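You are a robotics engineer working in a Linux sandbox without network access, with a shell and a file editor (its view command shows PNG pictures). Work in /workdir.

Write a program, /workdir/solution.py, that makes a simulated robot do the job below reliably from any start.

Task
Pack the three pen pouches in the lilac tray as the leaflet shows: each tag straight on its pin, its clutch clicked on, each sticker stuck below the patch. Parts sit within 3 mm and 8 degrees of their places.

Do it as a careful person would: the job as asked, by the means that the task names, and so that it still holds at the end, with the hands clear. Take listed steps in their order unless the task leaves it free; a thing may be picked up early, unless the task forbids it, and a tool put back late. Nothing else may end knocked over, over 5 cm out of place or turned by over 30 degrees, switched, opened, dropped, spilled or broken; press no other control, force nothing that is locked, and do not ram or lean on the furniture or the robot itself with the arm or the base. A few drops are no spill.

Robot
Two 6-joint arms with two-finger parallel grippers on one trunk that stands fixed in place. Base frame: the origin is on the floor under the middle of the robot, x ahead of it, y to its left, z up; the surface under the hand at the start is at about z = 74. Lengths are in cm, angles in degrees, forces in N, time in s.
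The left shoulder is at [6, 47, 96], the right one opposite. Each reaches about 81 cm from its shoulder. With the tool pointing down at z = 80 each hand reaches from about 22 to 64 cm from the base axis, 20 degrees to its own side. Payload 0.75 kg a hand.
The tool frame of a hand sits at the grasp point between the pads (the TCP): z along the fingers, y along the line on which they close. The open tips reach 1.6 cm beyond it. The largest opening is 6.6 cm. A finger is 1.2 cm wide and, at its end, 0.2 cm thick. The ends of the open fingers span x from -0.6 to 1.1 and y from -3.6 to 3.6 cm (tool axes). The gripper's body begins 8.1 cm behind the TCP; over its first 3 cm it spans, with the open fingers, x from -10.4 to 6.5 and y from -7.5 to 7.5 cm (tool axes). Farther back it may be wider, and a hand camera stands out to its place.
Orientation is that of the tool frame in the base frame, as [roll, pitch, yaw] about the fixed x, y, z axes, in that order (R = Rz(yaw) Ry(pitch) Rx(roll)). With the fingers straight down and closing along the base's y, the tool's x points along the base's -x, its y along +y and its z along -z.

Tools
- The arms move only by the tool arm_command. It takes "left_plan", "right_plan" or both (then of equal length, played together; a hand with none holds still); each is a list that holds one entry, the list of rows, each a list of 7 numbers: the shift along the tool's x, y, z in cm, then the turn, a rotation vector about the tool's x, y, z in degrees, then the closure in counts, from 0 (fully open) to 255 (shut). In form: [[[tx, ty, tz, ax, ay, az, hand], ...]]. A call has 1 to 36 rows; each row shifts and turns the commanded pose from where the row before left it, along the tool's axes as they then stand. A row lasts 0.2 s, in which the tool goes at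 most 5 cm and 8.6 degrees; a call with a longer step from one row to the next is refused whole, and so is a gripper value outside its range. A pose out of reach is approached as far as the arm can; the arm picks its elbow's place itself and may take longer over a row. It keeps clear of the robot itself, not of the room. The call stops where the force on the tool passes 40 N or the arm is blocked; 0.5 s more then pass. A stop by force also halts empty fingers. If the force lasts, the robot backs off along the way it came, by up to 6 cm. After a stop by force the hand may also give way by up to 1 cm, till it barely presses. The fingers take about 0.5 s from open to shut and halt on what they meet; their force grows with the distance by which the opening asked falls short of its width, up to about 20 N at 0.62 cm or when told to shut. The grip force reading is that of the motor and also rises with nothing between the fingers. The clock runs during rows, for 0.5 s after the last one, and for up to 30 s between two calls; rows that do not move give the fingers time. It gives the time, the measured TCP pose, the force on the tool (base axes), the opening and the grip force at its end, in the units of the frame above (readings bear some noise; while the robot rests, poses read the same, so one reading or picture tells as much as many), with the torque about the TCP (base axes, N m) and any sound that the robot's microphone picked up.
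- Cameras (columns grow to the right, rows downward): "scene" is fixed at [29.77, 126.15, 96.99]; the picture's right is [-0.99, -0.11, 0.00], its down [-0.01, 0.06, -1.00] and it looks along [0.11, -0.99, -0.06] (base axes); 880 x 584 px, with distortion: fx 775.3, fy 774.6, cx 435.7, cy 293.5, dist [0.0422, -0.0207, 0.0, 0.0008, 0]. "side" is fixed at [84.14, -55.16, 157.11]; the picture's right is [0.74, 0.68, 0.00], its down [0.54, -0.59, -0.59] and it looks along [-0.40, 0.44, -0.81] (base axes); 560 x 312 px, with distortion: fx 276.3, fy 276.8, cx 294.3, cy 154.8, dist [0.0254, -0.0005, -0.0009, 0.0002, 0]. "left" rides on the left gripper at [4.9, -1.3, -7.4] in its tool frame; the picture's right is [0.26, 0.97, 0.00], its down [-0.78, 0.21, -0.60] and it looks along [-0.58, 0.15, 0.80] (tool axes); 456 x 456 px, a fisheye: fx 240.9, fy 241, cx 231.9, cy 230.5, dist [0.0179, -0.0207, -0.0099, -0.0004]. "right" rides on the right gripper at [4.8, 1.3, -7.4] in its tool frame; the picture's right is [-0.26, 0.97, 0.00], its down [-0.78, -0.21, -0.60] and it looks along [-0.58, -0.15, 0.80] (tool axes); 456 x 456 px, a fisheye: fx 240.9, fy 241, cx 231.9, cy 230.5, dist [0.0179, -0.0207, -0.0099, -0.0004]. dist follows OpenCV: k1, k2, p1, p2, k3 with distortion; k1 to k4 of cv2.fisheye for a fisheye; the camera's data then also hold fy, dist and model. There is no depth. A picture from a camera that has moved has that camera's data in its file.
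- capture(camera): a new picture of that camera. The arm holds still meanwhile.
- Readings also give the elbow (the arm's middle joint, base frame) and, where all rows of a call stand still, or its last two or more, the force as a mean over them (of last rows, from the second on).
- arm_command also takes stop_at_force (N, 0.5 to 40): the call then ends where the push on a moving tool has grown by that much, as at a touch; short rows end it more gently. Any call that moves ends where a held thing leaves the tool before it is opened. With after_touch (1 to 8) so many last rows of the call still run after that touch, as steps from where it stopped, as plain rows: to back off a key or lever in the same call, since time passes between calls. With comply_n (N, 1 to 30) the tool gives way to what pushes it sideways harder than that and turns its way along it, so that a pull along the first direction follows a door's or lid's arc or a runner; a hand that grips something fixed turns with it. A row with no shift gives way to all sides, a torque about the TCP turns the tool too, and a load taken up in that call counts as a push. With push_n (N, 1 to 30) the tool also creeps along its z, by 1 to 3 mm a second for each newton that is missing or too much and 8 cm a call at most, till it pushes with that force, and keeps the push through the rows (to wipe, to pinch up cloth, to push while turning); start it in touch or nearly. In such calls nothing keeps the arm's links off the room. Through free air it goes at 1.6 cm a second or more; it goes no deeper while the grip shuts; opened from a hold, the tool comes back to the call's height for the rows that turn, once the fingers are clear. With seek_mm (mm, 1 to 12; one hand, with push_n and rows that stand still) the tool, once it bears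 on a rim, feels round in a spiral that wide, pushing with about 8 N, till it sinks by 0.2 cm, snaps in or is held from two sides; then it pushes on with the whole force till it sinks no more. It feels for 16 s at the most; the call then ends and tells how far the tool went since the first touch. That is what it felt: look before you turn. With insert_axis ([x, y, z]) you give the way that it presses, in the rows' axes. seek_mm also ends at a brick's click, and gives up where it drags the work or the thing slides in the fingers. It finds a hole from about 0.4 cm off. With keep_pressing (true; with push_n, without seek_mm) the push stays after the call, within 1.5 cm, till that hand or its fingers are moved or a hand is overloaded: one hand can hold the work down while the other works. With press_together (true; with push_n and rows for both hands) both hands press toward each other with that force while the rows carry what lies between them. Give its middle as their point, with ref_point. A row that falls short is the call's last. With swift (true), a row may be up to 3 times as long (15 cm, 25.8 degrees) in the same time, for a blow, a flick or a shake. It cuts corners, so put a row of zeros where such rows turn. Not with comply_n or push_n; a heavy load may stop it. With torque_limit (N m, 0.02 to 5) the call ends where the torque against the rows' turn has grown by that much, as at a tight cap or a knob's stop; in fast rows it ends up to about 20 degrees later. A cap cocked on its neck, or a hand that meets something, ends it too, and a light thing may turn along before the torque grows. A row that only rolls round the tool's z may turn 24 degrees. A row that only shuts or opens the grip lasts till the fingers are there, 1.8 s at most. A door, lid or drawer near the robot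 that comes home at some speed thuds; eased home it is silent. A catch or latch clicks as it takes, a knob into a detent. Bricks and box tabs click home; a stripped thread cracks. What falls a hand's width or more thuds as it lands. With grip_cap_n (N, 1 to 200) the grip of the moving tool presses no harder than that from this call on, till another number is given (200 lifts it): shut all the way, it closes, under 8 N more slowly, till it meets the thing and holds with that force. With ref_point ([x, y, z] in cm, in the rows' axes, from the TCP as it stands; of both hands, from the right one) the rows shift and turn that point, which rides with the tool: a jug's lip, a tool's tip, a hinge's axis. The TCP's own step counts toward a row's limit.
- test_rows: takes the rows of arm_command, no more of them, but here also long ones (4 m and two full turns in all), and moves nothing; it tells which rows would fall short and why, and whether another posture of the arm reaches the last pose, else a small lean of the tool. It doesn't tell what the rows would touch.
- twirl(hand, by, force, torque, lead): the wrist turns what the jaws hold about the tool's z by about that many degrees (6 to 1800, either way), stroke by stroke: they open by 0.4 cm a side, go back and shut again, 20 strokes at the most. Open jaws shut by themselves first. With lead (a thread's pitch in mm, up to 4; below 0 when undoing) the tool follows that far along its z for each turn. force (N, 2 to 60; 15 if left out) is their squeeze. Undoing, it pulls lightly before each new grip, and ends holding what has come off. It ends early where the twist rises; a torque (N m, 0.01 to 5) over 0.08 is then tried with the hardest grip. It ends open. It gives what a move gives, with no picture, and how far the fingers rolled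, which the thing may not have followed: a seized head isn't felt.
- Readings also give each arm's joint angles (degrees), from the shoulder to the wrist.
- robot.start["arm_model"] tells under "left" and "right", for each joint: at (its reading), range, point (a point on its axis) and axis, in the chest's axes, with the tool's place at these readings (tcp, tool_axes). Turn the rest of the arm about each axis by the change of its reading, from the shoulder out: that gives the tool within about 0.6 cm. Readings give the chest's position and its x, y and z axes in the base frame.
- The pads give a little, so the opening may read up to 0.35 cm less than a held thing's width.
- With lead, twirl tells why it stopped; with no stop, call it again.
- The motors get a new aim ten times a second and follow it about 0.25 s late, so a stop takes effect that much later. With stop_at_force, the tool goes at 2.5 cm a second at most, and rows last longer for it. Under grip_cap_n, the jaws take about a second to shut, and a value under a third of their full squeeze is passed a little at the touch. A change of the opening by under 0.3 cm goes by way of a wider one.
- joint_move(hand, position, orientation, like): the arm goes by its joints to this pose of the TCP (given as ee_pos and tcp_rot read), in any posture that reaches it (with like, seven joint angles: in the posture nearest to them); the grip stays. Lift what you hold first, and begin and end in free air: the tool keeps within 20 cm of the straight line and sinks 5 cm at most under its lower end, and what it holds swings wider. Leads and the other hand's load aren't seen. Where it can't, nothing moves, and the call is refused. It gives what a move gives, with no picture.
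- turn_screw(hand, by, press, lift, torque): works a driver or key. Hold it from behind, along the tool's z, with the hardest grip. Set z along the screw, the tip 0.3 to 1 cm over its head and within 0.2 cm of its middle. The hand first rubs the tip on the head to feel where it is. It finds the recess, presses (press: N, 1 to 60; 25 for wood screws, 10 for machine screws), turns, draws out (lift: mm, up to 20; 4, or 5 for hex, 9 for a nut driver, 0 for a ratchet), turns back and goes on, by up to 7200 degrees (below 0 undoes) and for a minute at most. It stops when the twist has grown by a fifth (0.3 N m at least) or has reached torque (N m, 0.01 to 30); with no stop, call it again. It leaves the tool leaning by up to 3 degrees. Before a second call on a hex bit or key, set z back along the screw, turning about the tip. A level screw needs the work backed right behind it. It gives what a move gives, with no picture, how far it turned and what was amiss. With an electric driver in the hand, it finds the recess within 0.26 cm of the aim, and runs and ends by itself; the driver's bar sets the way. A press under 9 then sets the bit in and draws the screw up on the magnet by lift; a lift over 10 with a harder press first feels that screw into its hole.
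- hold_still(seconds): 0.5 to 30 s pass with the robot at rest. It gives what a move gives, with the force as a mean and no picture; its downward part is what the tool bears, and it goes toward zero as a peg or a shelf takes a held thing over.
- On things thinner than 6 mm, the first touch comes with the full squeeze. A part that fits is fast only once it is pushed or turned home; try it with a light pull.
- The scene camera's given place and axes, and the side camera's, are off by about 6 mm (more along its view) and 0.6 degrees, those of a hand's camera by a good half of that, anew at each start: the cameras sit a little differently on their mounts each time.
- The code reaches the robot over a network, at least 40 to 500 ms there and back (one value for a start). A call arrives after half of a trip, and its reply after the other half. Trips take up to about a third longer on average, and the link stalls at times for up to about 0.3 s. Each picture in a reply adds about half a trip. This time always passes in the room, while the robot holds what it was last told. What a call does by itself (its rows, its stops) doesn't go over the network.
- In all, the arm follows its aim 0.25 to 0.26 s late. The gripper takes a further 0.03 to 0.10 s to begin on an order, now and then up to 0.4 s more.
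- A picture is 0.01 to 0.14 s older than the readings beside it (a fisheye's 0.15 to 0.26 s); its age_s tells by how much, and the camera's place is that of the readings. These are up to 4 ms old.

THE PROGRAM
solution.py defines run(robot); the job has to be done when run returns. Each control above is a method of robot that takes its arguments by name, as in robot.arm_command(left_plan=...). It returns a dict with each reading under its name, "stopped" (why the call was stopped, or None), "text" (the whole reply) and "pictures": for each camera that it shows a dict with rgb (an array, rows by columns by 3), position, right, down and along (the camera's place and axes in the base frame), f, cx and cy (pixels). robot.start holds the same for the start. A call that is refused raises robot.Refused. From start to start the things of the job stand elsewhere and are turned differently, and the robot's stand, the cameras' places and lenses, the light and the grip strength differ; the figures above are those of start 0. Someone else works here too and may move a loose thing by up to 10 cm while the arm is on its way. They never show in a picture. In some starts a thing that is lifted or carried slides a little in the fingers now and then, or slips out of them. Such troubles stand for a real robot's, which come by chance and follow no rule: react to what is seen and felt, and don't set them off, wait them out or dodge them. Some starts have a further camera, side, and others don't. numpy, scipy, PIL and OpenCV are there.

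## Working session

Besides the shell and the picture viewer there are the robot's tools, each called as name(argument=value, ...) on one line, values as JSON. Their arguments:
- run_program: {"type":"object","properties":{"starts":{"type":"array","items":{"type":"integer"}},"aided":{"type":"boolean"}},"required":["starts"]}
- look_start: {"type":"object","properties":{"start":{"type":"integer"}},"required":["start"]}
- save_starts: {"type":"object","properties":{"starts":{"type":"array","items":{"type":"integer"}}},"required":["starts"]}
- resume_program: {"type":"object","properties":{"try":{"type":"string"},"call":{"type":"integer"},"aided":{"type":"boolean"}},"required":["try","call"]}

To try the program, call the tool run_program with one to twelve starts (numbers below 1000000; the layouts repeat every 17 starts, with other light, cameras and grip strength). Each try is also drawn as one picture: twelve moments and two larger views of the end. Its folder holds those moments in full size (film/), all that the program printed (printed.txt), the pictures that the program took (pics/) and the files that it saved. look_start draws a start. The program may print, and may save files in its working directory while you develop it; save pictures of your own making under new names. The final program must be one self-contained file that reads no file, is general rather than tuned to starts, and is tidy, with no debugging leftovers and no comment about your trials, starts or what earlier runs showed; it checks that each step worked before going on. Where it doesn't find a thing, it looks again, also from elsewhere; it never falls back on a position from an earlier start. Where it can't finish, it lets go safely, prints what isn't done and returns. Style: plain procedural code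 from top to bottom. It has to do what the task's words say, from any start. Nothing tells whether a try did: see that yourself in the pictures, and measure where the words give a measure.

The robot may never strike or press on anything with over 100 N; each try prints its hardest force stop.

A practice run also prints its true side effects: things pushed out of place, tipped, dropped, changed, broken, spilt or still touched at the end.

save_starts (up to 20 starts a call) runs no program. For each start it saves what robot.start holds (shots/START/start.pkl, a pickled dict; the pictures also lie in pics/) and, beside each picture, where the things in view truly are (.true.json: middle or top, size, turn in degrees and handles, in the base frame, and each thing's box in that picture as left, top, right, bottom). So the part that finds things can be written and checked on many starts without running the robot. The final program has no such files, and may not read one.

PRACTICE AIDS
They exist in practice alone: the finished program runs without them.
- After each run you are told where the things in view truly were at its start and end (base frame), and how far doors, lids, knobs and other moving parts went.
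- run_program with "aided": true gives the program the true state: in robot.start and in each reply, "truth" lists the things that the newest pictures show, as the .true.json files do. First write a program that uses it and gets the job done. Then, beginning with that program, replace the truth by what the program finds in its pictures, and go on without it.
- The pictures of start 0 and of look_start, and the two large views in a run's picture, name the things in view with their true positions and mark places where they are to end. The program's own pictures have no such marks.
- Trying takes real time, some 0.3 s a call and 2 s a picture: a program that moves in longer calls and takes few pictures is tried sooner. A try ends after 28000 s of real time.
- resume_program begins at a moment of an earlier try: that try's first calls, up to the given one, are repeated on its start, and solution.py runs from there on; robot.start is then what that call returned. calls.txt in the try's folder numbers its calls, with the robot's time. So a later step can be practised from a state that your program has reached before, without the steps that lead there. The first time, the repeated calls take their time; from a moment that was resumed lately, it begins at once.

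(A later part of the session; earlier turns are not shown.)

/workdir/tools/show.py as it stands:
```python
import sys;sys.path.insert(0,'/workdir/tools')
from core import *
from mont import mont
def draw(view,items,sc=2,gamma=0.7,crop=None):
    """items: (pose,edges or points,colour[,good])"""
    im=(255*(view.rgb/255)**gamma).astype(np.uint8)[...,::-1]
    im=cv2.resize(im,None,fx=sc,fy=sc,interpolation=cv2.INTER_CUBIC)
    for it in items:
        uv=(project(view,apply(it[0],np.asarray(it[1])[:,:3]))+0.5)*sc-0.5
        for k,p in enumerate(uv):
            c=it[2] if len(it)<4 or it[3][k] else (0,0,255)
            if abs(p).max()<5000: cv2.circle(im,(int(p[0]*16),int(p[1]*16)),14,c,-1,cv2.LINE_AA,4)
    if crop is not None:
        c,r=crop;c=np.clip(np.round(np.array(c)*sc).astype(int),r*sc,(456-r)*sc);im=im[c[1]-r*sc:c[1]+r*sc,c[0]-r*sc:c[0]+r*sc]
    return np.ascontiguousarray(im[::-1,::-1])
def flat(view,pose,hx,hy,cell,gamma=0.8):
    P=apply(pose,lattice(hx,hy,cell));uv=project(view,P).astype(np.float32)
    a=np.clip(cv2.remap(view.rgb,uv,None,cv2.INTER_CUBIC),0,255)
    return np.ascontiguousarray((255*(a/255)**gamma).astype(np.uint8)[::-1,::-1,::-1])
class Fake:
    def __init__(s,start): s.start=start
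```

```bash
cd /workdir; cat src/80_plan.py; sed -n 1,140p runs/037_start19/trace.txt | cut -c1-200
```

```text
# ---------------------------------------------------------------- planning

HAND_OVER = 4.0                       # the cost of putting a thing down on its way, to take it anew


def variants(kind, poses):
    """The poses in which a thing would look the same."""
    return poses[..., None, :, :] @ np.array([level(ORIGIN, turn * DEG) for turn in kind.turns])


def holding_costs(job, kind, poses):
    """What it costs to hold a thing in each of these poses, with each grip and each arm."""
    up = np.einsum("...k,gkj->...gj", poses[..., 2, :3], kind.grips[:, :3, :3])
    pitch = np.arctan2(-up[..., 0], -up[..., 2]) / DEG
    usable = np.nonzero((-39 < pitch) & (pitch < 47) & (np.abs(up[..., 1]) < 0.22))
    tips = poses[usable[:-1]] @ kind.grips[usable[-1]]
    costs = np.full((*pitch.shape, len(job.arms)), np.inf)
    costs[usable] = np.transpose([strain(arm, tips) + ((pitch[usable] - 8) / 40) ** 2 for arm in job.arms.values()])
    return costs + kind.grip_costs[:, None] / 2


def crowding(job, thing, pose, grip, putting):
    """A cost for holding a thing in this pose among the others; endless where the hand doesn't fit."""
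    blocks = blocks_of(job, others(job, thing))
    points = apply(pose @ grip, np.vstack([finger_points(gap) for gap in (thing.kind.opening, thing.kind.width[0] + 0.3)]))
    fingers = clearance(blocks, points + (0, 0, 0.55))
    body = body_clearance(job, blocks_of(job, others(job, thing) + [altered(thing, pose=pose)]), pose @ grip)
    if fingers < 0 or body < 0.6 or not putting and clearance(blocks, points) < -0.15:
        return np.inf
    return 2 * max(0, 0.7 - fingers) + max(0, 2.5 - body) / 2


def cheapest_way(taking, putting, tolls):
    """The cheapest chain from site 0 of taking to site 0 of putting: its cost, and each leg's sites, grip and arm."""
    to_go = np.r_[0, np.full(len(tolls), np.inf)]
    for _ in range(4):
        onward = putting + to_go[:, None, None]
        totals = taking + onward.min(axis=0)
        to_go[1:] = totals[1:].min(axis=(1, 2)) + tolls
    legs, site = [], 0
    while np.isfinite(totals[0].min()) and (site or not legs):
        grip, arm = np.unravel_index(np.argmin(totals[site]), totals.shape[1:])
        legs.append((site, np.argmin(onward[:, grip, arm]), grip, arm))
        site = legs[-1][1]
    return totals[0].min(), legs


def plan(job, thing, goal, stages=()):
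    """The first move of the cheapest way to take a thing to a goal.

    Each stage is a pose in which the thing may be let go on the way and the pose in which it then lies.
    Only the holds of the best way so far are checked for room, till that way stays the best.
    """
    kind = thing.kind
    sites = np.array([[thing.pose] + [rest for _, rest in stages], [goal] + [end for end, _ in stages]])
    poses = variants(kind, sites)
    costs = holding_costs(job, kind, poses)
    best, checked = costs.min(axis=2), set()
    tolls = np.array([HAND_OVER + (apart(thing.pose, end) + apart(end, goal)) / 50 for end, _ in stages])
    for _ in range(500):
        cost, legs = cheapest_way(*best, tolls)
        if not legs:
            break
        holds = [(putting, site, np.argmin(costs[putting, site, :, grip, arm]), grip)
                 for *ends, grip, arm in legs for putting, site in enumerate(ends)]
        if checked.issuperset(holds):
            _, site, grip, arm = legs[0]
            return SimpleNamespace(thing=thing, arm=job.arms[HANDS[arm]], grip=kind.grips[grip], cost=cost, direct=site == 0,
                                   start=poses[holds[0][:3]], end=poses[holds[1][:3]],
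                                   rest=sites[0, site] if site else poses[holds[1][:3]])
        for hold in set(holds) - checked:
            costs[hold] += crowding(job, thing, poses[hold[:3]], kind.grips[hold[3]], hold[0])
            best[hold[:2]] = costs[hold[:2]].min(axis=0)
            checked.add(hold)
    return None


def free_spots(job, thing, half, yaws, spacing=2.5):
    """Level poses on the bare table or board with room for a rectangle."""
    blocks, spots = blocks_of(job, others(job, thing)), []
    places = lattice(15, 45, spacing).reshape(-1, 3) - (0.7, 0, 0)
    for yaw in yaws:
        points = places[:, None] + lattice(*half, 0.7).reshape(-1, 3) @ about_z(yaw * DEG).T
        ground = heights(blocks, points)
        free = ((np.ptp(ground, axis=1) < 0.05) & (ground[:, 0] < BOARD + 0.05)
                & (points[..., 0].min(axis=1) > WORK_AREA[0, 0]) & (points[..., 0].max(axis=1) < LEAFLET_FOOT - 2))
        spots += [level((x, y, z), yaw * DEG) for (x, y, _), z in zip(places[free], ground[free, 0])]
    return spots


def is_vacant(job, thing, pose, half, floor):
    return heights(blocks_of(job, others(job, thing)), apply(pose, lattice(*half, 0.7))).max() < floor + 0.05


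def pouch_stages(job, pouch):
    """A pouch can wait in a free pocket, either way round, or on a bare spot."""
    pockets = [goal_of(job, POUCH, colour) @ level(ORIGIN, yaw) for colour in POCKETS for yaw in (0, np.pi)]
    poses = ([pocket for pocket in pockets if is_vacant(job, pouch, pocket, (7.7, 2.1), POCKET_FLOOR)]
             + [raised(spot, POUCH_HEIGHT) for spot in free_spots(job, pouch, (9.1, 3.5), range(0, 360, 30))])
    return list(zip(poses, poses))


def tag_stages(job, tag):
    """A tag can wait where its notches stay free: on a rail, or across the gap between two packed pouches."""
    row = [placed(job, POUCH, colour) for colour in POCKETS]
    gaps = [(a.pose[:3, 3] + b.pose[:3, 3]) / 2 for a, b in zip(row[:-1], row[1:]) if a and b]
    poses = [level(gap + job.tray[:3, :3] @ (x, 0, TAG_THICKNESS), yaw_of(job.tray) + turn * DEG)
             for gap, x, turn in product(gaps, (-4.6, -3, -1.5), (90, -90))]
    poses += [raised(inverse(rail.into), TAG_THICKNESS) for rail in job.rails]
    poses = [pose for pose in poses if is_vacant(job, tag, pose, (2.8, 2.1), pose[2, 3] - 0.08)]
    return list(zip(poses, poses))


def clutch_stages(job, clutch):
    """A clutch can wait on a bare spot.  Let go 20 degrees short of lying or of standing, it falls the rest of the way."""
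    stages = [(raised(spot, -FOOT[2]),) * 2 for spot in free_spots(job, clutch, (2.1, 2.1), [0])]
    if tilt_of(clutch.pose) > 45 * DEG:
        lifts = {tilt: -apply(clutch_pose(ORIGIN, tilt * DEG), CLUTCH_HULL)[:, 2].min() for tilt in (0, 20, 90, 110)}
        for spot, yaw, tilts in product(free_spots(job, clutch, (2.8, 2.8), [0], 5), range(0, 360, 45), ((110, 90), (20, 0))):
            stages.append([clutch_pose(raised(spot, lifts[tilt])[:3, 3], tilt * DEG, yaw * DEG) for tilt in tilts])
    return stages


def plan_for(job, thing, colour):
    goal = goal_of(job, thing.kind, colour)
    if thing.kind is POUCH and (thing.colour != colour or not is_vacant(job, thing, goal, (7.7, 2.1), POCKET_FLOOR)):
        return None
    move = plan(job, thing, goal)
    stages = {"pouch": pouch_stages, "tag": tag_stages, "clutch": clutch_stages}.get(thing.kind.name)
    if stages and (move is None or move.cost > HAND_OVER + 2):
        move = plan(job, thing, goal, stages(job, thing))
    return move and altered(move, colour=colour if move.direct else None)


def open_places(job, kind):
    """The colours that are ready for a thing of this kind, those farthest from where such things lie first."""
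    needs = {"pouch": [], "tag": [POUCH], "clutch": [POUCH, TAG], "sticker": [POUCH]}[kind.name]
    colours = [colour for colour in POCKETS if not placed(job, kind, colour) and all(placed(job, need, colour) for need in needs)]
    loose = [thing.pose for thing in things_of(job, kind) if not thing.home]
    return sorted(colours, key=lambda colour: -sum(apart(pose, goal_of(job, kind, colour)) for pose in loose))


def next_move(job, kind):
    for colour in open_places(job, kind):
        moves = [plan_for(job, thing, colour) for thing in things_of(job, kind) if not thing.home]
        if any(moves):
            return min(filter(None, moves), key=lambda move: move.cost + 2 * move.thing.failures)
    return None


19 cal right 8 [ 0.3  0.2  0.2 -1.8 -1.6  1.2  0.1  0.  -0.3] True
38 cal left 8 [-0.1 -0.3  0.5  1.9  0.7 -0.1  0.  -0.1 -0.1] True
61 search blue(12,25) red(-2,43) black(-11,26) t(-1,-19) t(6,-19) c(9,-25) s(6,-34) c(-7,-43) c(-19,-10) t(-7,-19) s(-1,-33)
61 MOVE pouch left 12 (-2.34,42.52,0.90 y6 t0) y6p20 > (0.00,0.00,2.00 y0 t0) y-0p20
65  seen v29 True (-2.29,42.56,0.74 y7 t0) T(-2.2,42.6,-0.4 y6 t0)
68  home True [-0.12  0.02  0.05] 2c drag 3.8
73  picked (-0.03,0.00,-0.02 y0 t0) 5.1
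75  held v30 (0.00,0.01,-0.02 y0 t0) (2.32,4.73,7.17 y1 t1) T(2.4,4.8,6.0 y1 t1)
75  tray (0.00,-0.00,-0.01 y0 t0)
78  home True [-0.12 -0.04 -0.05] 2c drag 3.0
83  lowered True [-0.18  0.02  0.03] [-11.15  14.38   4.15]
85 MOVE pouch right 4 (0.00,-0.00,1.99 y0 t0) y0p40 > red y0p40
89  seen v31 True (-0.04,0.11,1.99 y1 t0) T(-0.1,0.1,0.9 y0 t1)
93  home True [ 0.11  0.08 -0.02] 3c drag 3.5
97  picked (-0.17,0.00,-0.11 y0 t0) 5.16
99  held v32 UNSEEN (2.01,-9.86,13.45 y0 t0) T(2.0,-9.9,12.1 y-1 t1)
99  tray (-0.02,-0.07,0.02 y-0 t0)
102  home True [0.08 0.04 0.13] 2c drag 3.2
108  lowered True [ 0.17  0.04 -0.  ] [-2.28 -2.21  5.55]
112  tray (-0.01,-0.04,-0.00 y-0 t0)
112  CHECK v33 pouch red True (0.22,-0.12,-0.06 y-0 t0) T(0.1,-8.2,0.9 y0 t0)
112 MOVE pouch left 1 (11.68,25.36,1.75 y12 t8) y12p23 > blue y-0p30
116  seen v34 True (11.83,25.38,1.50 y12 t7) T(11.7,25.4,0.4 y12 t7)
120  home True [ 0.07 -0.    0.1 ] 3c drag 3.2
125  picked (-0.12,0.00,0.08 y0 t0) 5.11
127  held v35 (0.06,-0.02,0.04 y0 t0) (0.09,4.24,6.64 y0 t1) T(0.0,4.3,5.5 y-1 t2)
127  tray (0.02,-0.06,0.00 y-0 t0)
130  home True [-0.01 -0.08  0.18] 2c drag 3.0
136  lowered True [ 0.05 -0.16  0.03] [-0.82  1.45  4.32]
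140  tray (0.00,-0.07,-0.00 y-0 t0)
140  CHECK v36 pouch blue True (-0.03,-0.08,0.02 y-1 t0) T(0.0,-0.1,0.9 y-1 t0)
140 MOVE pouch left 1 (-11.35,25.94,1.77 y-176 t0) y-176p10 > black y-0p10
144  seen v37 True (-11.25,26.03,1.64 y-176 t0) T(-11.3,26.0,0.5 y-176 t0)
147  home True [-0.1   0.01  0.2 ] 2c drag 3.4
152  picked (-0.22,0.00,0.15 y0 t0) 5.1
154  held v38 (0.20,-0.00,-0.05 y0 t0) (1.95,12.24,5.89 y-0 t1) T(1.9,12.3,4.7 y-1 t1)
154  tray (-0.00,-0.08,-0.02 y-0 t0)
160  home True [-0.06 -0.08  0.18] 5c drag 3.0
166  lowered True [-0.06 -0.13  0.06] [-8.99  8.26  5.9 ]
170  tray (-0.00,-0.07,0.02 y-0 t0)
170  CHECK v39 pouch black True (-0.10,-0.08,0.05 y-1 t0) T(0.0,7.9,0.9 y-1 t0)
170 MOVE tag right 9 (-7.44,-19.00,-0.32 y-2 t0) y178p20 > (-4.52,-4.15,2.10 y-90 t0) y90p20
174  seen v40 True (-7.38,-19.00,-0.33 y3 t0) T(-7.4,-19.0,-0.3 y3 t0)
182  home True [ 0.11 -0.02 -0.08] 7c drag 3.1
186  picked (-0.08,0.00,0.13 y0 t0) 3.96
188  held v41 (-0.09,0.00,0.06 y0 t0) (-8.76,0.00,6.20 y-91 t0) T(-8.8,0.0,6.1 y-91 t1)
193  home True [ 0.01 -0.01  0.07] 4c drag 3.5
198  lowered True [-0.   -0.04  0.06] [-2.61 -1.74  5.13]
200 MOVE tag left 2 (-4.52,-4.15,2.10 y-90 t0) y-90p30 > black y-1p30
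204  seen v42 True (-4.50,-4.16,2.11 y-89 t0) T(-4.5,-4.1,2.1 y-89 t0)
211  home True [0.08 0.   0.12] 6c drag 3.5
216  picked (-0.14,0.00,-0.01 y0 t0) 3.94
217   !! stopped in row 22 (left hand): the held thing left the tool; the commanded pose is now the measured one None ['travel', 'go', 'follow']
219  FORGET tag
222 search t(-1,-19) t(6,-19) t(2,8)
222 MOVE tag right 13 (-0.85,-19.00,-0.29 y-6 t0) y-6p5 > (-7.44,-19.00,-0.30 y0 t0) y-0p5
226  seen v44 True (-0.80,-19.00,-0.31 y-4 t0) T(-0.8,-19.0,-0.3 y-4 t0)
232  home True [0.08 0.06 0.15] 5c drag 3.4
237  picked (0.09,0.00,0.11 y0 t0) 3.93
239  held v45 (-0.32,-0.02,-0.01 y0 t0) (-5.79,-22.95,2.36 y-0 t0) T(-5.8,-23.0,2.3 y0 t0)
243  home True [ 0.01 -0.01  0.12] 3c drag 3.2
247  lowered True [0.05 0.03 0.11] [0.61 1.1  3.55]
249 MOVE tag right 9 (-7.44,-19.00,-0.30 y0 t0) y180p20 > (-4.52,-4.15,2.10 y-90 t0) y90p20
252  seen v46 True (-7.42,-18.98,-0.36 y0 t0) T(-7.4,-19.0,-0.3 y0 t0)
255  home True [0.03 0.09 0.25] 2c drag 3.4
260  picked (0.09,-0.00,0.03 y0 t0) 3.97
262  held v47 (-0.21,0.02,0.24 y2 t8) (-8.40,-0.16,6.45 y-89 t8) T(-8.4,-0.1,6.4 y-89 t8)
266  home True [ 0.06 -0.01 -0.02] 3c drag 3.6
270  lowered True [ 0.08 -0.01  0.07] [1.1  1.92 3.71]
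272 MOVE tag left 2 (-4.52,-4.15,2.10 y-90 t0) y-90p30 > black y-1p30
276  seen v48 True (-4.46,-4.19,2.08 y-89 t0) T(-4.5,-4.1,2.1 y-89 t0)
287  home True [-0.06  0.13 -0.2 ] 10c drag 3.2
292  picked (-0.08,0.00,0.12 y0 t0) 3.99
294  held v49 (-0.15,-0.03,0.10 y1 t8) (2.90,7.53,5.36 y0 t7) T(2.9,7.5,5.3 y1 t8)
294  patch False
296  held v50 (0.00,0.00,-0.01 y0 t0) (2.68,7.79,6.90 y-0 t8) T(2.7,7.8,6.9 y0 t8)
296  patch False
298  held v51 (-0.00,-0.01,0.00 y0 t0) (2.79,7.82,8.98 y-0 t9) T(2.8,7.8,8.9 y0 t9)
298  patch False
299   !! stopped in row 6 (left hand): the held thing left the tool; the commanded pose is now the measured one None ['travel', 'go', 'follow']
301  FORGET tag
301 MOVE tag right 14 (5.77,-19.01,-0.28 y-1 t0) y-1p15 > (-7.44,-19.00,-0.30 y0 t0) y-0p15
305  seen v52 True (5.74,-19.06,-0.46 y2 t0) T(5.8,-19.0,-0.3 y2 t0)
314  home True [ 0.04  0.1  -0.  ] 8c drag 3.5
318  picked (0.05,0.00,-0.00 y0 t0) 4.2
320  held v53 (-0.00,-0.04,0.21 y0 t0) (-5.47,-17.23,7.21 y0 t1) T(-5.4,-17.2,7.1 y0 t3)
324  home True [ 0.05 -0.09  0.19] 3c drag 3.6
328  lowered True [ 0.02 -0.14  0.06] [-1.1  -0.63  4.9 ]
330 MOVE tag right 4 (-7.44,-19.00,-0.30 y0 t0) y-0p35 > red y-1p35
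333  seen v54 True (-7.44,-19.14,-0.31 y-0 t0) T(-7.5,-19.1,-0.3 y0 t0)
340  home True [ 0.04 -0.01  0.14] 6c drag 4.3
345  picked (-0.03,0.00,0.02 y0 t0) 4.01
347  held v55 (-0.07,0.03,0.11 y0 t0) (2.90,-8.14,4.31 y-1 t0) T(2.9,-8.1,4.2 y0 t3)
347  patch (0.01,-8.17,2.03 y-0 t0)
355  home True [-0.04  0.    0.14] 7c drag 3.5
360  held v56 (-0.03,0.01,-0.01 y1 t7) (4.98,-8.14,2.80 y2 t7) T(5.0,-8.1,2.7 y0 t12)
360  lowered True [0.09 0.06 0.69] [-10.03  -9.2    7.33]
364  patch (0.13,-8.21,2.03 y-0 t0)
364  CHECK v57 tag red True (0.06,-0.07,-0.02 y0 t0) T(5.1,-8.3,2.1 y0 t0)
364 MOVE tag none
390 search t(2,8) t(5,-8)
390 MOVE tag none
414 search t(2,8) t(5,-8)
414 MOVE tag none
438 search t(2,8) t(5,-8)
438 MOVE tag none
462 search t(2,8) t(5,-8)
462 MOVE tag none
462 MOVE clutch right 1 (9.46,-25.09,-0.90 y15 t0) y15p30 > red y45p30
465  seen v102 True (9.45,-25.12,-0.94 y0 t0) T(9.5,-25.1,-1.0 y13 t0)
471  home True [0.   0.11 0.21] 5c drag 3.8
475  picked (0.06,0.00,0.03 y0 t0) 1.44
477  held v103 (0.20,-0.02,-0.00 y0 t0) (4.49,-10.06,5.30 y45 t1) T(4.4,-10.1,5.3 y43 t1)
477  patch (0.12,-8.22,2.05 y-0 t0)
487  home False [ 0.03 -0.11  0.1 ] 9c drag 3.5
487  lowered False [ 0.03 -0.11  1.3 ] [0.85 1.35 2.55]
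490  held v104 (-0.05,0.01,0.03 y0 t0) (4.16,-8.13,5.43 y45 t1) T(4.2,-8.1,5.4 y42 t1)
490  patch (0.14,-8.23,2.02 y-0 t0)
505  home True [ 0.06 -0.05 -0.06] 14c drag 3.6
510  lowered False [0.4  0.08 0.8 ] [0.05 0.41 6.36]
513  held v105 (-0.00,-0.00,-0.00 y0 t0) (4.27,-10.08,5.28 y45 t1) T(4.3,-10.1,5.3 y43 t1)
513  patch (-0.18,-8.17,2.03 y-0 t0)
523  home True [-0.06 -0.   -0.07] 9c drag 3.4
532   !! None snap ['lower', 'click_on', 'slide']
532  lowered True [ 0.03 -0.06  0.04] [-6.79 -4.4   6.1 ]
536  patch (-0.22,-8.24,2.03 y-0 t0)
539  patch (-0.24,-8.25,2.06 y-0 t0)
541  patch (-0.22,-8.24,2.05 y-0 t0)
541  CHECK v108 clutch red False (-0.70,-1.36,0.94 y70 t90) T(6.0,-8.2,2.8 y39 t0)
541 MOVE clutch none
559 search c(6,-9) c(10,-5) c(-7,-43) c(-19,-10)
559 MOVE clutch right 2 (6.41,-9.07,2.77 y45 t0) y45p30 > red y45p30
564  seen v118 True (5.60,-8.72,3.63 y0 t0) T(6.0,-8.2,2.8 y39 t0)
567  home True [0.01 0.06 0.22] 2c drag 3.8
573  picked None 3.21
573 MOVE clutch right 1 (5.60,-8.72,3.63 y30 t0) y30p30 > red y45p30
576  seen v119 True (6.39,-8.02,2.73 y0 t0) T(6.3,-8.0,2.8 y39 t0)
580  home True [ 0.01 -0.03 -0.01] 3c drag 3.8
585  picked (0.02,0.00,0.03 y0 t0) 1.39
587  held v120 (-0.05,-0.01,0.09 y0 t0) (4.04,-10.04,7.31 y45 t2) T(4.0,-10.1,7.3 y54 t2)
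```

```bash
cd /workdir; grep -n '!!' runs/037_start19/trace.txt | cut -c1-190; cat tools/lg.py; cat tools/dev.py; ls runs/037_start19 | head -20
```

```text
53:217   !! stopped in row 22 (left hand): the held thing left the tool; the commanded pose is now the measured one None ['travel', 'go', 'follow']
80:299   !! stopped in row 6 (left hand): the held thing left the tool; the commanded pose is now the measured one None ['travel', 'go', 'follow']
124:532   !! None snap ['lower', 'click_on', 'slide']
589:2262   !! stopped in row 13 (right hand): the force on the tool passed its limit at 40 N (the readings are from after the stop); the commanded pose is now the measured one None ['g', 'ho
592:2263   !! None pop ['rise', 'go', 'follow']
594:2267   !! stopped in row 12 (right hand): the force on the tool passed its limit at 40 N (the readings are from after the stop); the commanded pose is now the measured one None ['g', 'ho
598:2272   !! stopped in row 11 (right hand): the force on the tool passed its limit at 40 N (the readings are from after the stop); the commanded pose is now the measured one None ['g', 'ho
602:2277   !! stopped in row 10 (right hand): the force on the tool passed its limit at 40 N (the readings are from after the stop); the commanded pose is now the measured one None ['g', 'ho
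730:2658   !! stopped in row 9 (right hand): the held thing left the tool; the commanded pose is now the measured one thud ['travel', 'go', 'follow']
from show import *; from dev import *
import sys
run=sys.argv[1];sel=sys.argv[2] if len(sys.argv)>2 else 'all'
r=int(sys.argv[3]) if len(sys.argv)>3 else 228
L=pickle.load(open(f'runs/{run}/log.pkl','rb'));o=[];lab=[]
if sel=='all': idx=range(len(L))
elif ':' in sel: idx=range(len(L))[slice(*[int(x) if x else None for x in sel.split(':')])]
elif sel[0].isdigit(): idx=[int(x) for x in sel.split(',')]
else: idx=[k for k,l in enumerate(L) if any(l[0].startswith(n) for n in sel.split(','))]
for k in idx:
    n,v,p=L[k];v=unstrip(v);c=project(v,apply(v.pose@v.tips,(0,0,1))) if r<228 else (228,228)
    o.append(cv2.resize(draw(v,[],3,0.75,(c,r)),(400,400),interpolation=cv2.INTER_AREA));lab.append(f"{k} {n} {p.get('call','')}")
n=len(o);mont(o,'v/a.png',3 if n<=6 else 4 if n<=12 else 6,1 if n<=6 else .9 if n<=12 else .65,lab)
from core import *
import core,pickle,copy,sys
np.set_printoptions(precision=2,suppress=True,linewidth=200)
def strip(v):
    w=copy.copy(v);w.hand=v.arm.hand;w.tips=v.arm.tips.copy();w.mount=v.arm.mount.copy();w.arm=None;w.rgb=v.rgb.astype(np.uint8);w.grey=w.green=w.yellow=w.lens=None;w.clear=v.clear.astype(np.uint8);return w
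def unstrip(w):
    w.rgb=w.rgb.astype(np.float32);r,g,b=np.moveaxis(255*(w.rgb/255)**1.9,2,0).copy();w.grey=(r+g+b)/3;w.green=g;w.yellow=(r+g)/2-3*b;i,j=np.indices(g.shape);w.lens=np.float32(np.hypot(j-w.centre[0],i-w.centre[1])<1.02*w.focal[0]);w.lens[:3]=w.lens[-3:]=w.lens[:,:3]=w.lens[:,-3:]=0;w.clear=w.clear.astype(np.float32);return w
def save_arms(arms,path):
    pickle.dump({h:{k:v for k,v in vars(a).items() if k not in('robot','other','reply')} for h,a in arms.items()},open(path,'wb'))
def load_arms(robot,path):
    arms={h:SimpleNamespace(robot=robot,**d) for h,d in pickle.load(open(path,'rb')).items()}
    return arms
def truth(r,name=''):
    T=r['truth'];out={}
    if isinstance(T,dict): T=[t for v in T.values() for t in (v['things'] if isinstance(v,dict) else v)]
    for t in T:
        if name in t['name']: out[(t['name'],tuple(t['centre']))]=t
    return list(out.values())
C0=np.array([43.3,-12.5,76.5])
class Lab:
    def __init__(s,robot,path,c=C0):
        s.robot=robot;s.arms=load_arms(robot,path);s.log=[];s.c=np.array(c)
    def shot(s,a,name,*names,info=None):
        r=s.robot.capture(camera=a.hand);v=view_of(a,r['pictures'][a.hand]);T=[]
        for n in names:
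            for t in truth(r,n):
                T.append(t);print('   T',t['name'],np.array(t['centre'])-s.c,{k:t[k] for k in t if k not in('name','centre','box','size')})
        s.log.append((name,strip(v),dict(info=info,truth=truth(r) if 'truth' in r else None)));return v
    def say(s,a,name):
        T=tip_pose(a);r=a.reply
        extra=[l for l in r['text'].split('\n') if not l.startswith(('left','right','chest','time_s'))]
        print(name,'tip',T[:3,3],'lead',(a.aim-a.q)/DEG,'F',a.force,'open',a.opening,'ff',r[a.hand+'_finger_force'],r['stopped'],extra)
    def end(s):
        pickle.dump(s.log,open('log.pkl','wb'));save_arms(s.arms,'arms.pkl')
class Counted:
    def __init__(s,robot,count): s.r=robot;s.n=count;s.states={};s.replies={};s.arms=None;s.start=robot.start;s.Refused=robot.Refused;s.extra=lambda:None
    def keep(s):
        if s.arms: s.states[s.n]=pickle.dumps({h:{k:v for k,v in vars(a).items() if k not in('robot','other','reply')} for h,a in s.arms.items()})
    def __getattr__(s,name):
        f=getattr(s.r,name)
        def g(**k):
            s.keep();s.n+=1;r=f(**k);s.replies[s.n]={k:v for k,v in r.items() if k not in('pictures','truth')};return r
        return g
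class Lab2(Lab):
    def __init__(s,robot,run,call,c=C0):
        import os
        s.robot=Counted(robot,call);s.log=[];s.c=np.array(c);p=f'/workdir/runs/{run}/'
        D=pickle.loads(pickle.load(open(p+'states.pkl','rb'))[call]) if os.path.exists(p+'states.pkl') else pickle.load(open(p+'arms.pkl','rb'))
        s.arms={h:SimpleNamespace(robot=s.robot,**d) for h,d in D.items()};s.robot.arms=s.arms
        for a in s.arms.values():
            if not hasattr(a,'meant'): a.meant=tip_pose(a)[:3,:3]
    def shot(s,a,name,*names,info=None,near=None):
        r=s.robot.capture(camera=a.hand);v=view_of(a,r['pictures'][a.hand]);near=tip_pose(a)[:3,3] if near is None else near
        for n in names:
            T=[t for t in truth(r,n) if 'leaflet' not in t['name']]
            if not T: print('   T no',n);continue
            t=min(T,key=lambda t:np.linalg.norm(t['centre']-s.c-near));print('   T',n,np.array(t['centre'])-s.c,'yaw',t['yaw']+90,'tilt',t['tilt'],np.array(t['foot_top_z'])-76.5)
        s.log.append((name,strip(v),dict(info=info,truth=truth(r) if 'truth' in r else None)));return v
    def say(s,a,name):
        T=tip_pose(a);r=a.reply
        extra=[l for l in r['text'].split('\n') if not l.startswith(('left','right','chest','time_s'))]
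        print(s.robot.n,name,T[:3,3],'lead',np.round((a.aim-a.q)/DEG,1),'F',np.round(a.force,1),'o',a.opening,r['stopped'] or '',extra or '')
    def end(s):
        s.robot.keep();pickle.dump(s.log,open('log.pkl','wb'));pickle.dump(s.robot.states,open('states.pkl','wb'));pickle.dump(s.robot.replies,open('replies.pkl','wb'));print('calls',s.robot.n)
def S(T): return six_of(T)*[1,1,1,57.3,57.3,57.3]
def patch(v,T=level((0,0,2))):
    r=seek_outline(v,v.grey,T,PATCH_EDGES,1,np.arange(-4,5,2)*DEG)
    f=fit_outline(v,v.grey,r[0][1],PATCH_EDGES,[.5,.5,.5,.005,.005,.1],(4,2,2))
    if f.share<.9 or f.seen<.9: print('  patch',f.share,f.seen)
    return f.pose
def tagfit(v,T,tilt=.1):
    r=seek_outline(v,v.grey,T,TAG_EDGES,1,np.arange(-12,13,3)*DEG)
    f=fit_outline(v,v.grey,r[0][1],TAG_EDGES,[.5,.5,.3,tilt,tilt,.1],(4,2,2))
    if f.share<.75: print('  tag',f.share,f.seen)
    return f.pose
def clfit(v,T,spread=[.3,.3,.04,.02,.02,0]):
    w=copy.copy(v);w.clear=np.ones_like(v.clear);im=yellowness(v)
    for rs in((8,4),(3,2)):
        f=fit_outline(w,im,T,silhouette(v,T,CLUTCH_HULL),spread,rs,1.5);T=f.pose
    if f.share<.8: print('  clutch',f.share)
    return T
def stfit(v,T,spread=[.5,.5,.3,.05,.05,0]):
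    r=seek_outline(v,v.grey,T,STICKER_EDGES,1)
    f=fit_outline(v,v.grey,r[0][1],STICKER_EDGES,spread,(4,2,2))
    if f.share<.85: print('  sticker',f.share,f.seen)
    return f.pose
def touch(a,low,point=(0,0,0),push=2.,step=.2):
    f0=a.force[2]
    for k in range(25):
        slide(a,(0,0,-step))
        if k==0: f0=max(f0,a.force[2]) if f0<0 else f0
        if a.force[2]>f0+push or apply(tip_pose(a),point)[2]<low: break
    return apply(tip_pose(a),point)[2]
calls.txt
film
film.png
log.pkl
pics
printed.txt
replies.pkl
solution.py
states.pkl
trace.txt
```

```bash
cd /workdir; python3 tools/lg.py 037_start19 41,42,47,48,49,50,51,55,56 2>&1 | tail -3
```

```text
(no output)
```

View /workdir/v/a.png

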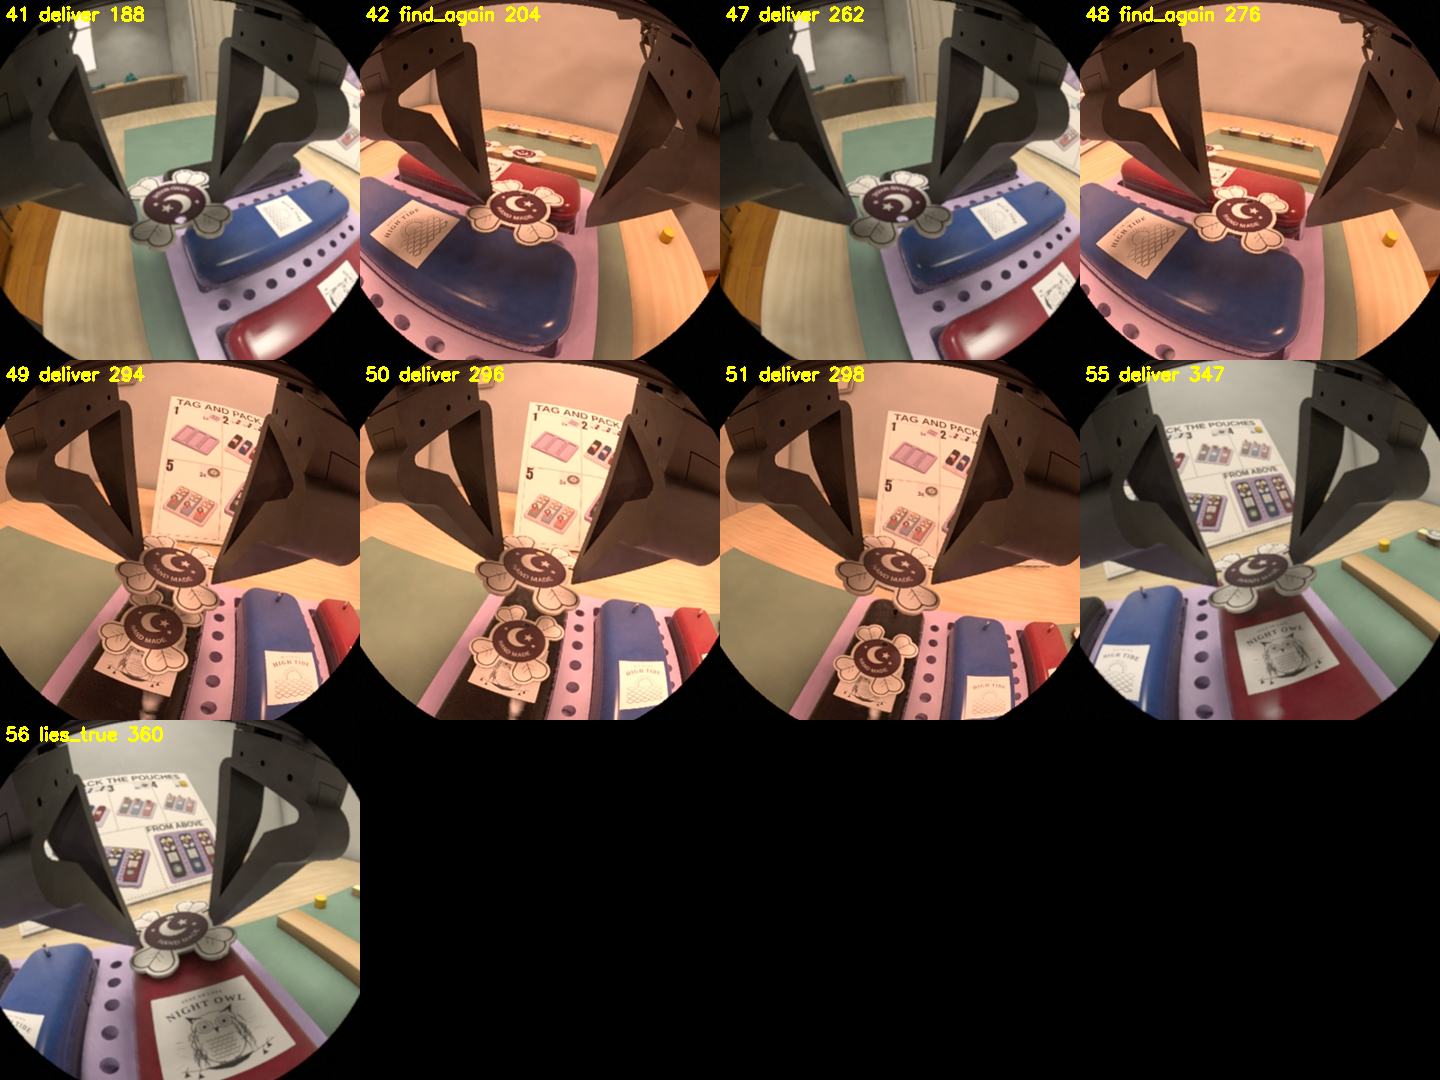

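```bash
cd /workdir; grep -E 'MOVE|held' runs/037_start19/trace.txt | awk '/MOVE/{k=$3" "$4} /held v/{print $1,k,$4,$5,$6,$NF}' | awk '{printf "%s | ", $0} NR%3==0{print ""}' | cut -c1-200 | tail -n +6 | head -40; echo; grep -c MOVE runs/037_start17/trace.txt; grep '!!' runs/037_start17/trace.txt | cut -c1-150 | head
```

```text
513 clutch right (-0.00,-0.00,-0.00 y0 t0) t1) | 587 clutch right (-0.05,-0.01,0.09 y0 t0) t2) | 589 clutch right (-0.15,0.03,0.09 y0 t0) t1) | 
591 clutch right (0.09,-0.01,-0.06 y0 t0) t0) | 603 clutch right UNSEEN (3.94,-10.16,8.90 y45 t6) | 617 clutch right UNSEEN (3.91,-10.21,9.05 y44 t5) | 
634 clutch right UNSEEN (3.73,-10.21,9.00 y44 t8) | 651 clutch right (-0.13,-0.02,0.05 y0 t0) t11) | 666 clutch right (-0.02,0.03,0.01 y0 t4) t11) | 
690 clutch right UNSEEN (3.83,-10.32,10.60 y44 t17) | 706 clutch right UNSEEN (4.04,-10.15,10.95 y44 t17) | 729 clutch right UNSEEN (3.96,-10.17,9.07 y44 t21) | 
745 clutch right UNSEEN (6.46,-7.60,7.26 y29 t15) | 770 clutch right (-0.10,0.04,0.09 y0 t0) t1) | 791 clutch right (0.11,-0.05,-0.08 y0 t0) t4) | 
813 clutch right (0.01,-0.01,0.03 y0 t0) t11) | 827 clutch right (0.03,0.02,0.06 y0 t0) t2) | 845 clutch right (-0.02,-0.00,0.01 y0 t0) t0) | 
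857 clutch right (0.05,0.01,-0.01 y0 t0) t1) | 872 clutch right (-0.06,-0.01,0.02 y0 t0) t2) | 889 clutch right (0.01,-0.00,0.02 y0 t0) t2) | 
907 clutch right (-0.07,0.01,0.04 y0 t0) t4) | 927 clutch right (0.08,-0.02,-0.05 y0 t0) t4) | 941 clutch right (-0.01,0.01,-0.01 y0 t0) t4) | 
957 clutch right (0.03,0.01,0.10 y0 t4) t3) | 983 clutch right (0.17,-0.03,-0.11 y0 t0) t2) | 1004 clutch right (-0.14,0.02,0.10 y0 t0) t3) | 
1021 clutch right (-0.04,0.01,0.04 y0 t0) t3) | 1040 clutch right (-0.01,-0.01,0.04 y0 t0) t5) | 1060 clutch right (0.06,-0.00,0.01 y0 t0) t4) | 
1076 clutch right (-0.15,0.02,0.07 y0 t0) t7) | 1094 clutch right (0.11,-0.02,-0.01 y0 t0) t1) | 1115 clutch right (0.04,-0.01,-0.00 y0 t0) t2) | 
1134 clutch right (-0.06,0.02,0.04 y0 t0) t2) | 1153 clutch right (-0.00,0.01,0.01 y0 t0) t4) | 1175 clutch right (0.00,0.00,0.04 y0 t0) t4) | 
1193 clutch right (-0.03,-0.01,0.19 y0 t0) t5) | 1218 clutch right (-0.24,0.04,0.13 y0 t0) t1) | 1229 clutch right (-0.01,-0.00,0.01 y0 t0) t2) | 
1238 clutch right (-0.00,0.01,-0.01 y0 t0) t2) | 1248 clutch right (-0.05,0.00,0.02 y0 t0) t2) | 1257 clutch right (-0.13,0.02,0.04 y0 t0) t1) | 
1265 clutch right (-0.08,0.01,0.02 y0 t0) t2) | 1274 clutch right (0.16,-0.03,-0.00 y0 t6) t3) | 1282 clutch right (0.17,0.01,-0.13 y0 t0) t8) | 
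1290 clutch right (0.08,-0.01,-0.04 y0 t0) t8) | 1304 clutch right (-0.03,-0.00,0.01 y0 t0) t6) | 1312 clutch right (-0.20,0.03,0.07 y0 t0) t8) | 
1321 clutch right (-0.20,-0.00,0.07 y0 t0) t4) | 1343 clutch right (0.01,0.00,0.03 y0 t0) t2) | 1364 clutch right (-0.07,0.01,0.05 y0 t0) t3) | 
1382 clutch right (0.03,-0.01,0.04 y0 t0) t6) | 1404 clutch right (-0.06,0.02,0.14 y0 t0) t3) | 1418 clutch right (-0.03,0.01,0.02 y0 t0) t4) | 
1435 clutch right (0.04,-0.02,-0.01 y0 t0) t8) | 1452 clutch right (0.02,0.01,0.01 y0 t0) t7) | 1470 clutch right UNSEEN (6.28,-8.92,5.70 y48 t2) | 
1489 clutch right UNSEEN (6.61,-8.92,5.53 y48 t1) | 1504 clutch right (-0.24,0.05,0.14 y0 t0) t1) | 1513 clutch right (0.07,-0.01,-0.02 y0 t0) t2) | 
1522 clutch right (-0.06,0.01,0.33 y0 t0) t4) | 1546 clutch right (-0.04,0.04,0.05 y0 t4) t1) | 1569 clutch right (-0.04,-0.00,0.06 y0 t0) t7) | 
1579 clutch right (0.02,-0.02,-0.01 y0 t0) t7) | 1600 clutch right (-0.06,0.01,0.11 y0 t0) t3) | 1608 clutch right (-0.21,0.05,0.05 y0 t5) t4) | 
1618 clutch right (0.07,0.02,-0.02 y0 t0) t1) | 1628 clutch right (0.20,-0.03,-0.09 y0 t0) t2) | 1648 clutch right (0.03,0.00,-0.00 y0 t0) t2) | 
1668 clutch right (0.07,-0.02,0.03 y0 t0) t2) | 1681 clutch right (-0.24,0.02,0.11 y0 t0) t3) | 1700 clutch right (0.17,-0.02,-0.07 y0 t0) t3) | 
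1714 clutch right (-0.20,0.02,0.28 y0 t0) t5) | 1739 clutch right (0.11,0.00,-0.05 y0 t0) t2) | 1757 clutch right (-0.13,0.04,0.04 y0 t4) t2) | 
1770 clutch right (0.01,-0.02,-0.00 y0 t0) t7) | 1778 clutch right (-0.02,0.01,-0.13 y0 t0) t8) | 1788 clutch right (0.06,-0.01,-0.04 y0 t0) t10) | 
1807 clutch right (-0.09,-0.01,0.11 y0 t0) t2) | 1824 clutch right (0.06,-0.00,-0.01 y0 t0) t4) | 1843 clutch right (0.00,-0.00,-0.00 y0 t0) t3) | 
1862 clutch right (-0.01,0.00,0.02 y0 t0) t4) | 1874 clutch right (0.05,-0.00,-0.03 y0 t0) t3) | 1890 clutch right (-0.10,0.01,0.10 y0 t0) t2) | 
1905 clutch right (-0.12,-0.01,-0.07 y0 t0) t2) | 1932 clutch right (-0.10,0.04,0.09 y0 t4) t1) | 1943 clutch right (-0.27,0.05,0.05 y0 t4) t12) | 
1952 clutch right (0.31,-0.03,-0.13 y0 t0) t15) | 1976 clutch right (0.10,-0.01,0.16 y0 t0) t9) | 1985 clutch right (0.04,-0.00,-0.03 y0 t0) t8) | 
2000 clutch right (0.04,0.01,-0.00 y0 t0) t2) | 2009 clutch right (-0.20,0.00,-0.08 y0 t0) t10) | 2024 clutch right (0.06,-0.01,0.01 y0 t0) t2) | 
2042 clutch right (0.03,0.01,-0.01 y0 t0) t3) | 2056 clutch right (-0.01,-0.00,-0.00 y0 t0) t3) | 2069 clutch right (0.13,0.00,-0.02 y0 t0) t2) | 
2089 clutch right (-0.14,-0.00,0.14 y0 t0) t2) | 2112 clutch right UNSEEN (6.21,-6.46,4.81 y36 t2) | 2120 clutch right (-0.09,-0.02,-0.20 y0 t0) t4) | 
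2142 clutch right (0.32,-0.02,-0.00 y0 t0) t17) | 2158 clutch right (-0.27,0.03,0.20 y0 t0) t0) | 2176 clutch right (-0.10,0.01,0.08 y0 t0) t1) | 
2193 clutch right (-0.00,-0.00,0.04 y0 t0) t2) | 2210 clutch right UNSEEN (6.62,-6.20,2.88 y37 t42) | 2229 clutch right UNSEEN (6.67,-5.53,7.32 y37 t62) | 
2245 clutch right UNSEEN (6.84,-5.73,7.15 y37 t72) | 2247 clutch right UNSEEN (6.31,-8.20,4.99 y37 t69) | 2249 clutch right UNSEEN (6.54,-9.79,8.97 y37 t70) | 
2260 clutch right UNSEEN (-7.17,-43.26,2.36 y120 t70) | 2265 clutch right (-0.61,0.03,0.34 y0 t0) t1) | 2270 clutch right (-0.01,-0.00,0.01 y0 t0) t1) | 
2275 clutch right (-0.04,-0.01,0.01 y0 t0) t1) | 2295 clutch right (-0.08,0.01,-0.12 y0 t0) t1) | 2297 clutch right (0.05,-0.01,-0.03 y0 t0) t2) | 
2299 clutch right (0.05,-0.00,-0.04 y0 t0) t0) | 2316 clutch right (-0.08,0.01,0.05 y0 t0) t1) | 2332 clutch right (0.04,-0.00,-0.02 y0 t0) t1) | 
2420 clutch right (-0.08,0.05,0.09 y0 t5) t1) | 2422 clutch right (0.09,-0.01,-0.02 y0 t0) t1) | 2424 clutch right (-0.02,0.01,0.00 y0 t0) t0) | 

34
296   !! None snap ['lower', 'click_on', 'slide']
```

```bash
cd /workdir; python3 - <<'E'
import pickle,numpy as np
R=pickle.load(open('runs/037_start19/replies.pkl','rb'))
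for k in list(range(212,220))+list(range(288,302))+list(range(182,190))+list(range(256,263)):
    if k in R:
        r=R[k];h=r['hand'];print(k,h,r['who'][-3:],r['time_s'],r[h+'_opening'],r[h+'_finger_force'],r[h+'_ee_pos'],r.get('heard'))
E
sed -n 215,219p runs/037_start19/calls.txt | cut -c1-250
```

```text
212 left ['pick', 'sink_to', 'slide'] 509.8 5.39 0.0 [48.56, -1.68, 80.32] None
213 left ['pick', 'sink_to', 'slide'] 511.0 5.39 0.0 [48.63, -1.76, 80.11] None
214 left ['pick', 'sink_to', 'slide'] 512.1 5.39 0.1 [48.56, -1.75, 79.68] None
215 left ['g', 'pick', 'set_fingers'] 514.5 3.94 18.7 [48.54, -1.84, 79.65] None
216 left ['rise', 'go', 'follow'] 517.3 3.94 19.0 [48.51, -2.06, 82.1] None
217 left ['travel', 'go', 'follow'] 522.5 1.57 0.0 [55.59, 9.81, 82.62] None
218 left ['carry_out', 'let_go', 'set_fingers'] 524.5 5.43 0.1 [55.46, 9.72, 82.58] None
219 left ['rise', 'go', 'follow'] 527.1 5.43 0.1 [55.72, 9.42, 85.98] None
288 left ['pick', 'sink_to', 'slide'] 696.4 5.42 0.1 [48.52, -1.66, 80.29] None
289 left ['pick', 'sink_to', 'slide'] 697.6 5.42 0.1 [48.54, -1.7, 79.97] None
290 left ['pick', 'sink_to', 'slide'] 698.8 5.42 0.1 [48.53, -1.72, 79.57] None
291 left ['g', 'pick', 'set_fingers'] 701.0 3.99 18.8 [48.54, -1.81, 79.51] None
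292 left ['rise', 'go', 'follow'] 703.8 3.99 18.8 [48.37, -1.81, 81.9] None
293 left ['travel', 'go', 'follow'] 708.8 3.87 19.1 [55.99, 9.42, 83.15] None
295 left ['travel', 'go', 'follow'] 711.6 3.87 18.6 [55.81, 9.72, 84.72] None
297 left ['travel', 'go', 'follow'] 714.5 3.87 18.8 [55.92, 9.73, 86.78] None
299 left ['travel', 'go', 'follow'] 716.4 1.52 0.2 [56.88, 9.89, 85.93] None
300 left ['carry_out', 'let_go', 'set_fingers'] 718.4 5.36 0.1 [56.8, 9.85, 85.94] None
301 left ['rise', 'go', 'follow'] 721.2 5.36 0.0 [56.23, 9.23, 89.13] None
182 right ['home_in', 'sink_to', 'slide'] 437.2 5.42 0.1 [46.22, -16.73, 78.68] None
183 right ['pick', 'sink_to', 'slide'] 438.4 5.42 0.0 [46.22, -16.79, 78.34] None
184 right ['pick', 'sink_to', 'slide'] 439.6 5.42 0.1 [46.28, -16.76, 77.99] None
185 right ['g', 'pick', 'set_fingers'] 442.0 3.97 19.1 [46.21, -16.88, 77.73] None
186 right ['rise', 'go', 'follow'] 444.6 3.96 19.2 [46.36, -16.98, 80.23] None
187 right ['travel', 'go', 'follow'] 449.8 3.96 19.2 [44.66, 1.84, 83.99] None
189 right ['travel', 'go', 'follow'] 452.6 3.96 18.4 [48.91, -2.26, 83.27] None
256 right ['pick', 'sink_to', 'slide'] 614.8 5.43 0.1 [46.1, -16.63, 78.46] None
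257 right ['pick', 'sink_to', 'slide'] 616.0 5.43 0.1 [46.09, -16.65, 78.2] None
258 right ['pick', 'sink_to', 'slide'] 617.2 5.43 0.1 [46.04, -16.67, 77.89] None
259 right ['g', 'pick', 'set_fingers'] 619.4 3.97 18.5 [45.99, -16.76, 77.8] None
260 right ['rise', 'go', 'follow'] 621.9 3.97 18.8 [46.19, -16.8, 80.43] None
261 right ['travel', 'go', 'follow'] 627.0 3.98 18.6 [45.0, 1.72, 84.16] None
215 514.5 s arm_command
216 517.3 s arm_command
217 522.5 s arm_command
218 524.5 s arm_command
219 527.1 s arm_command
```

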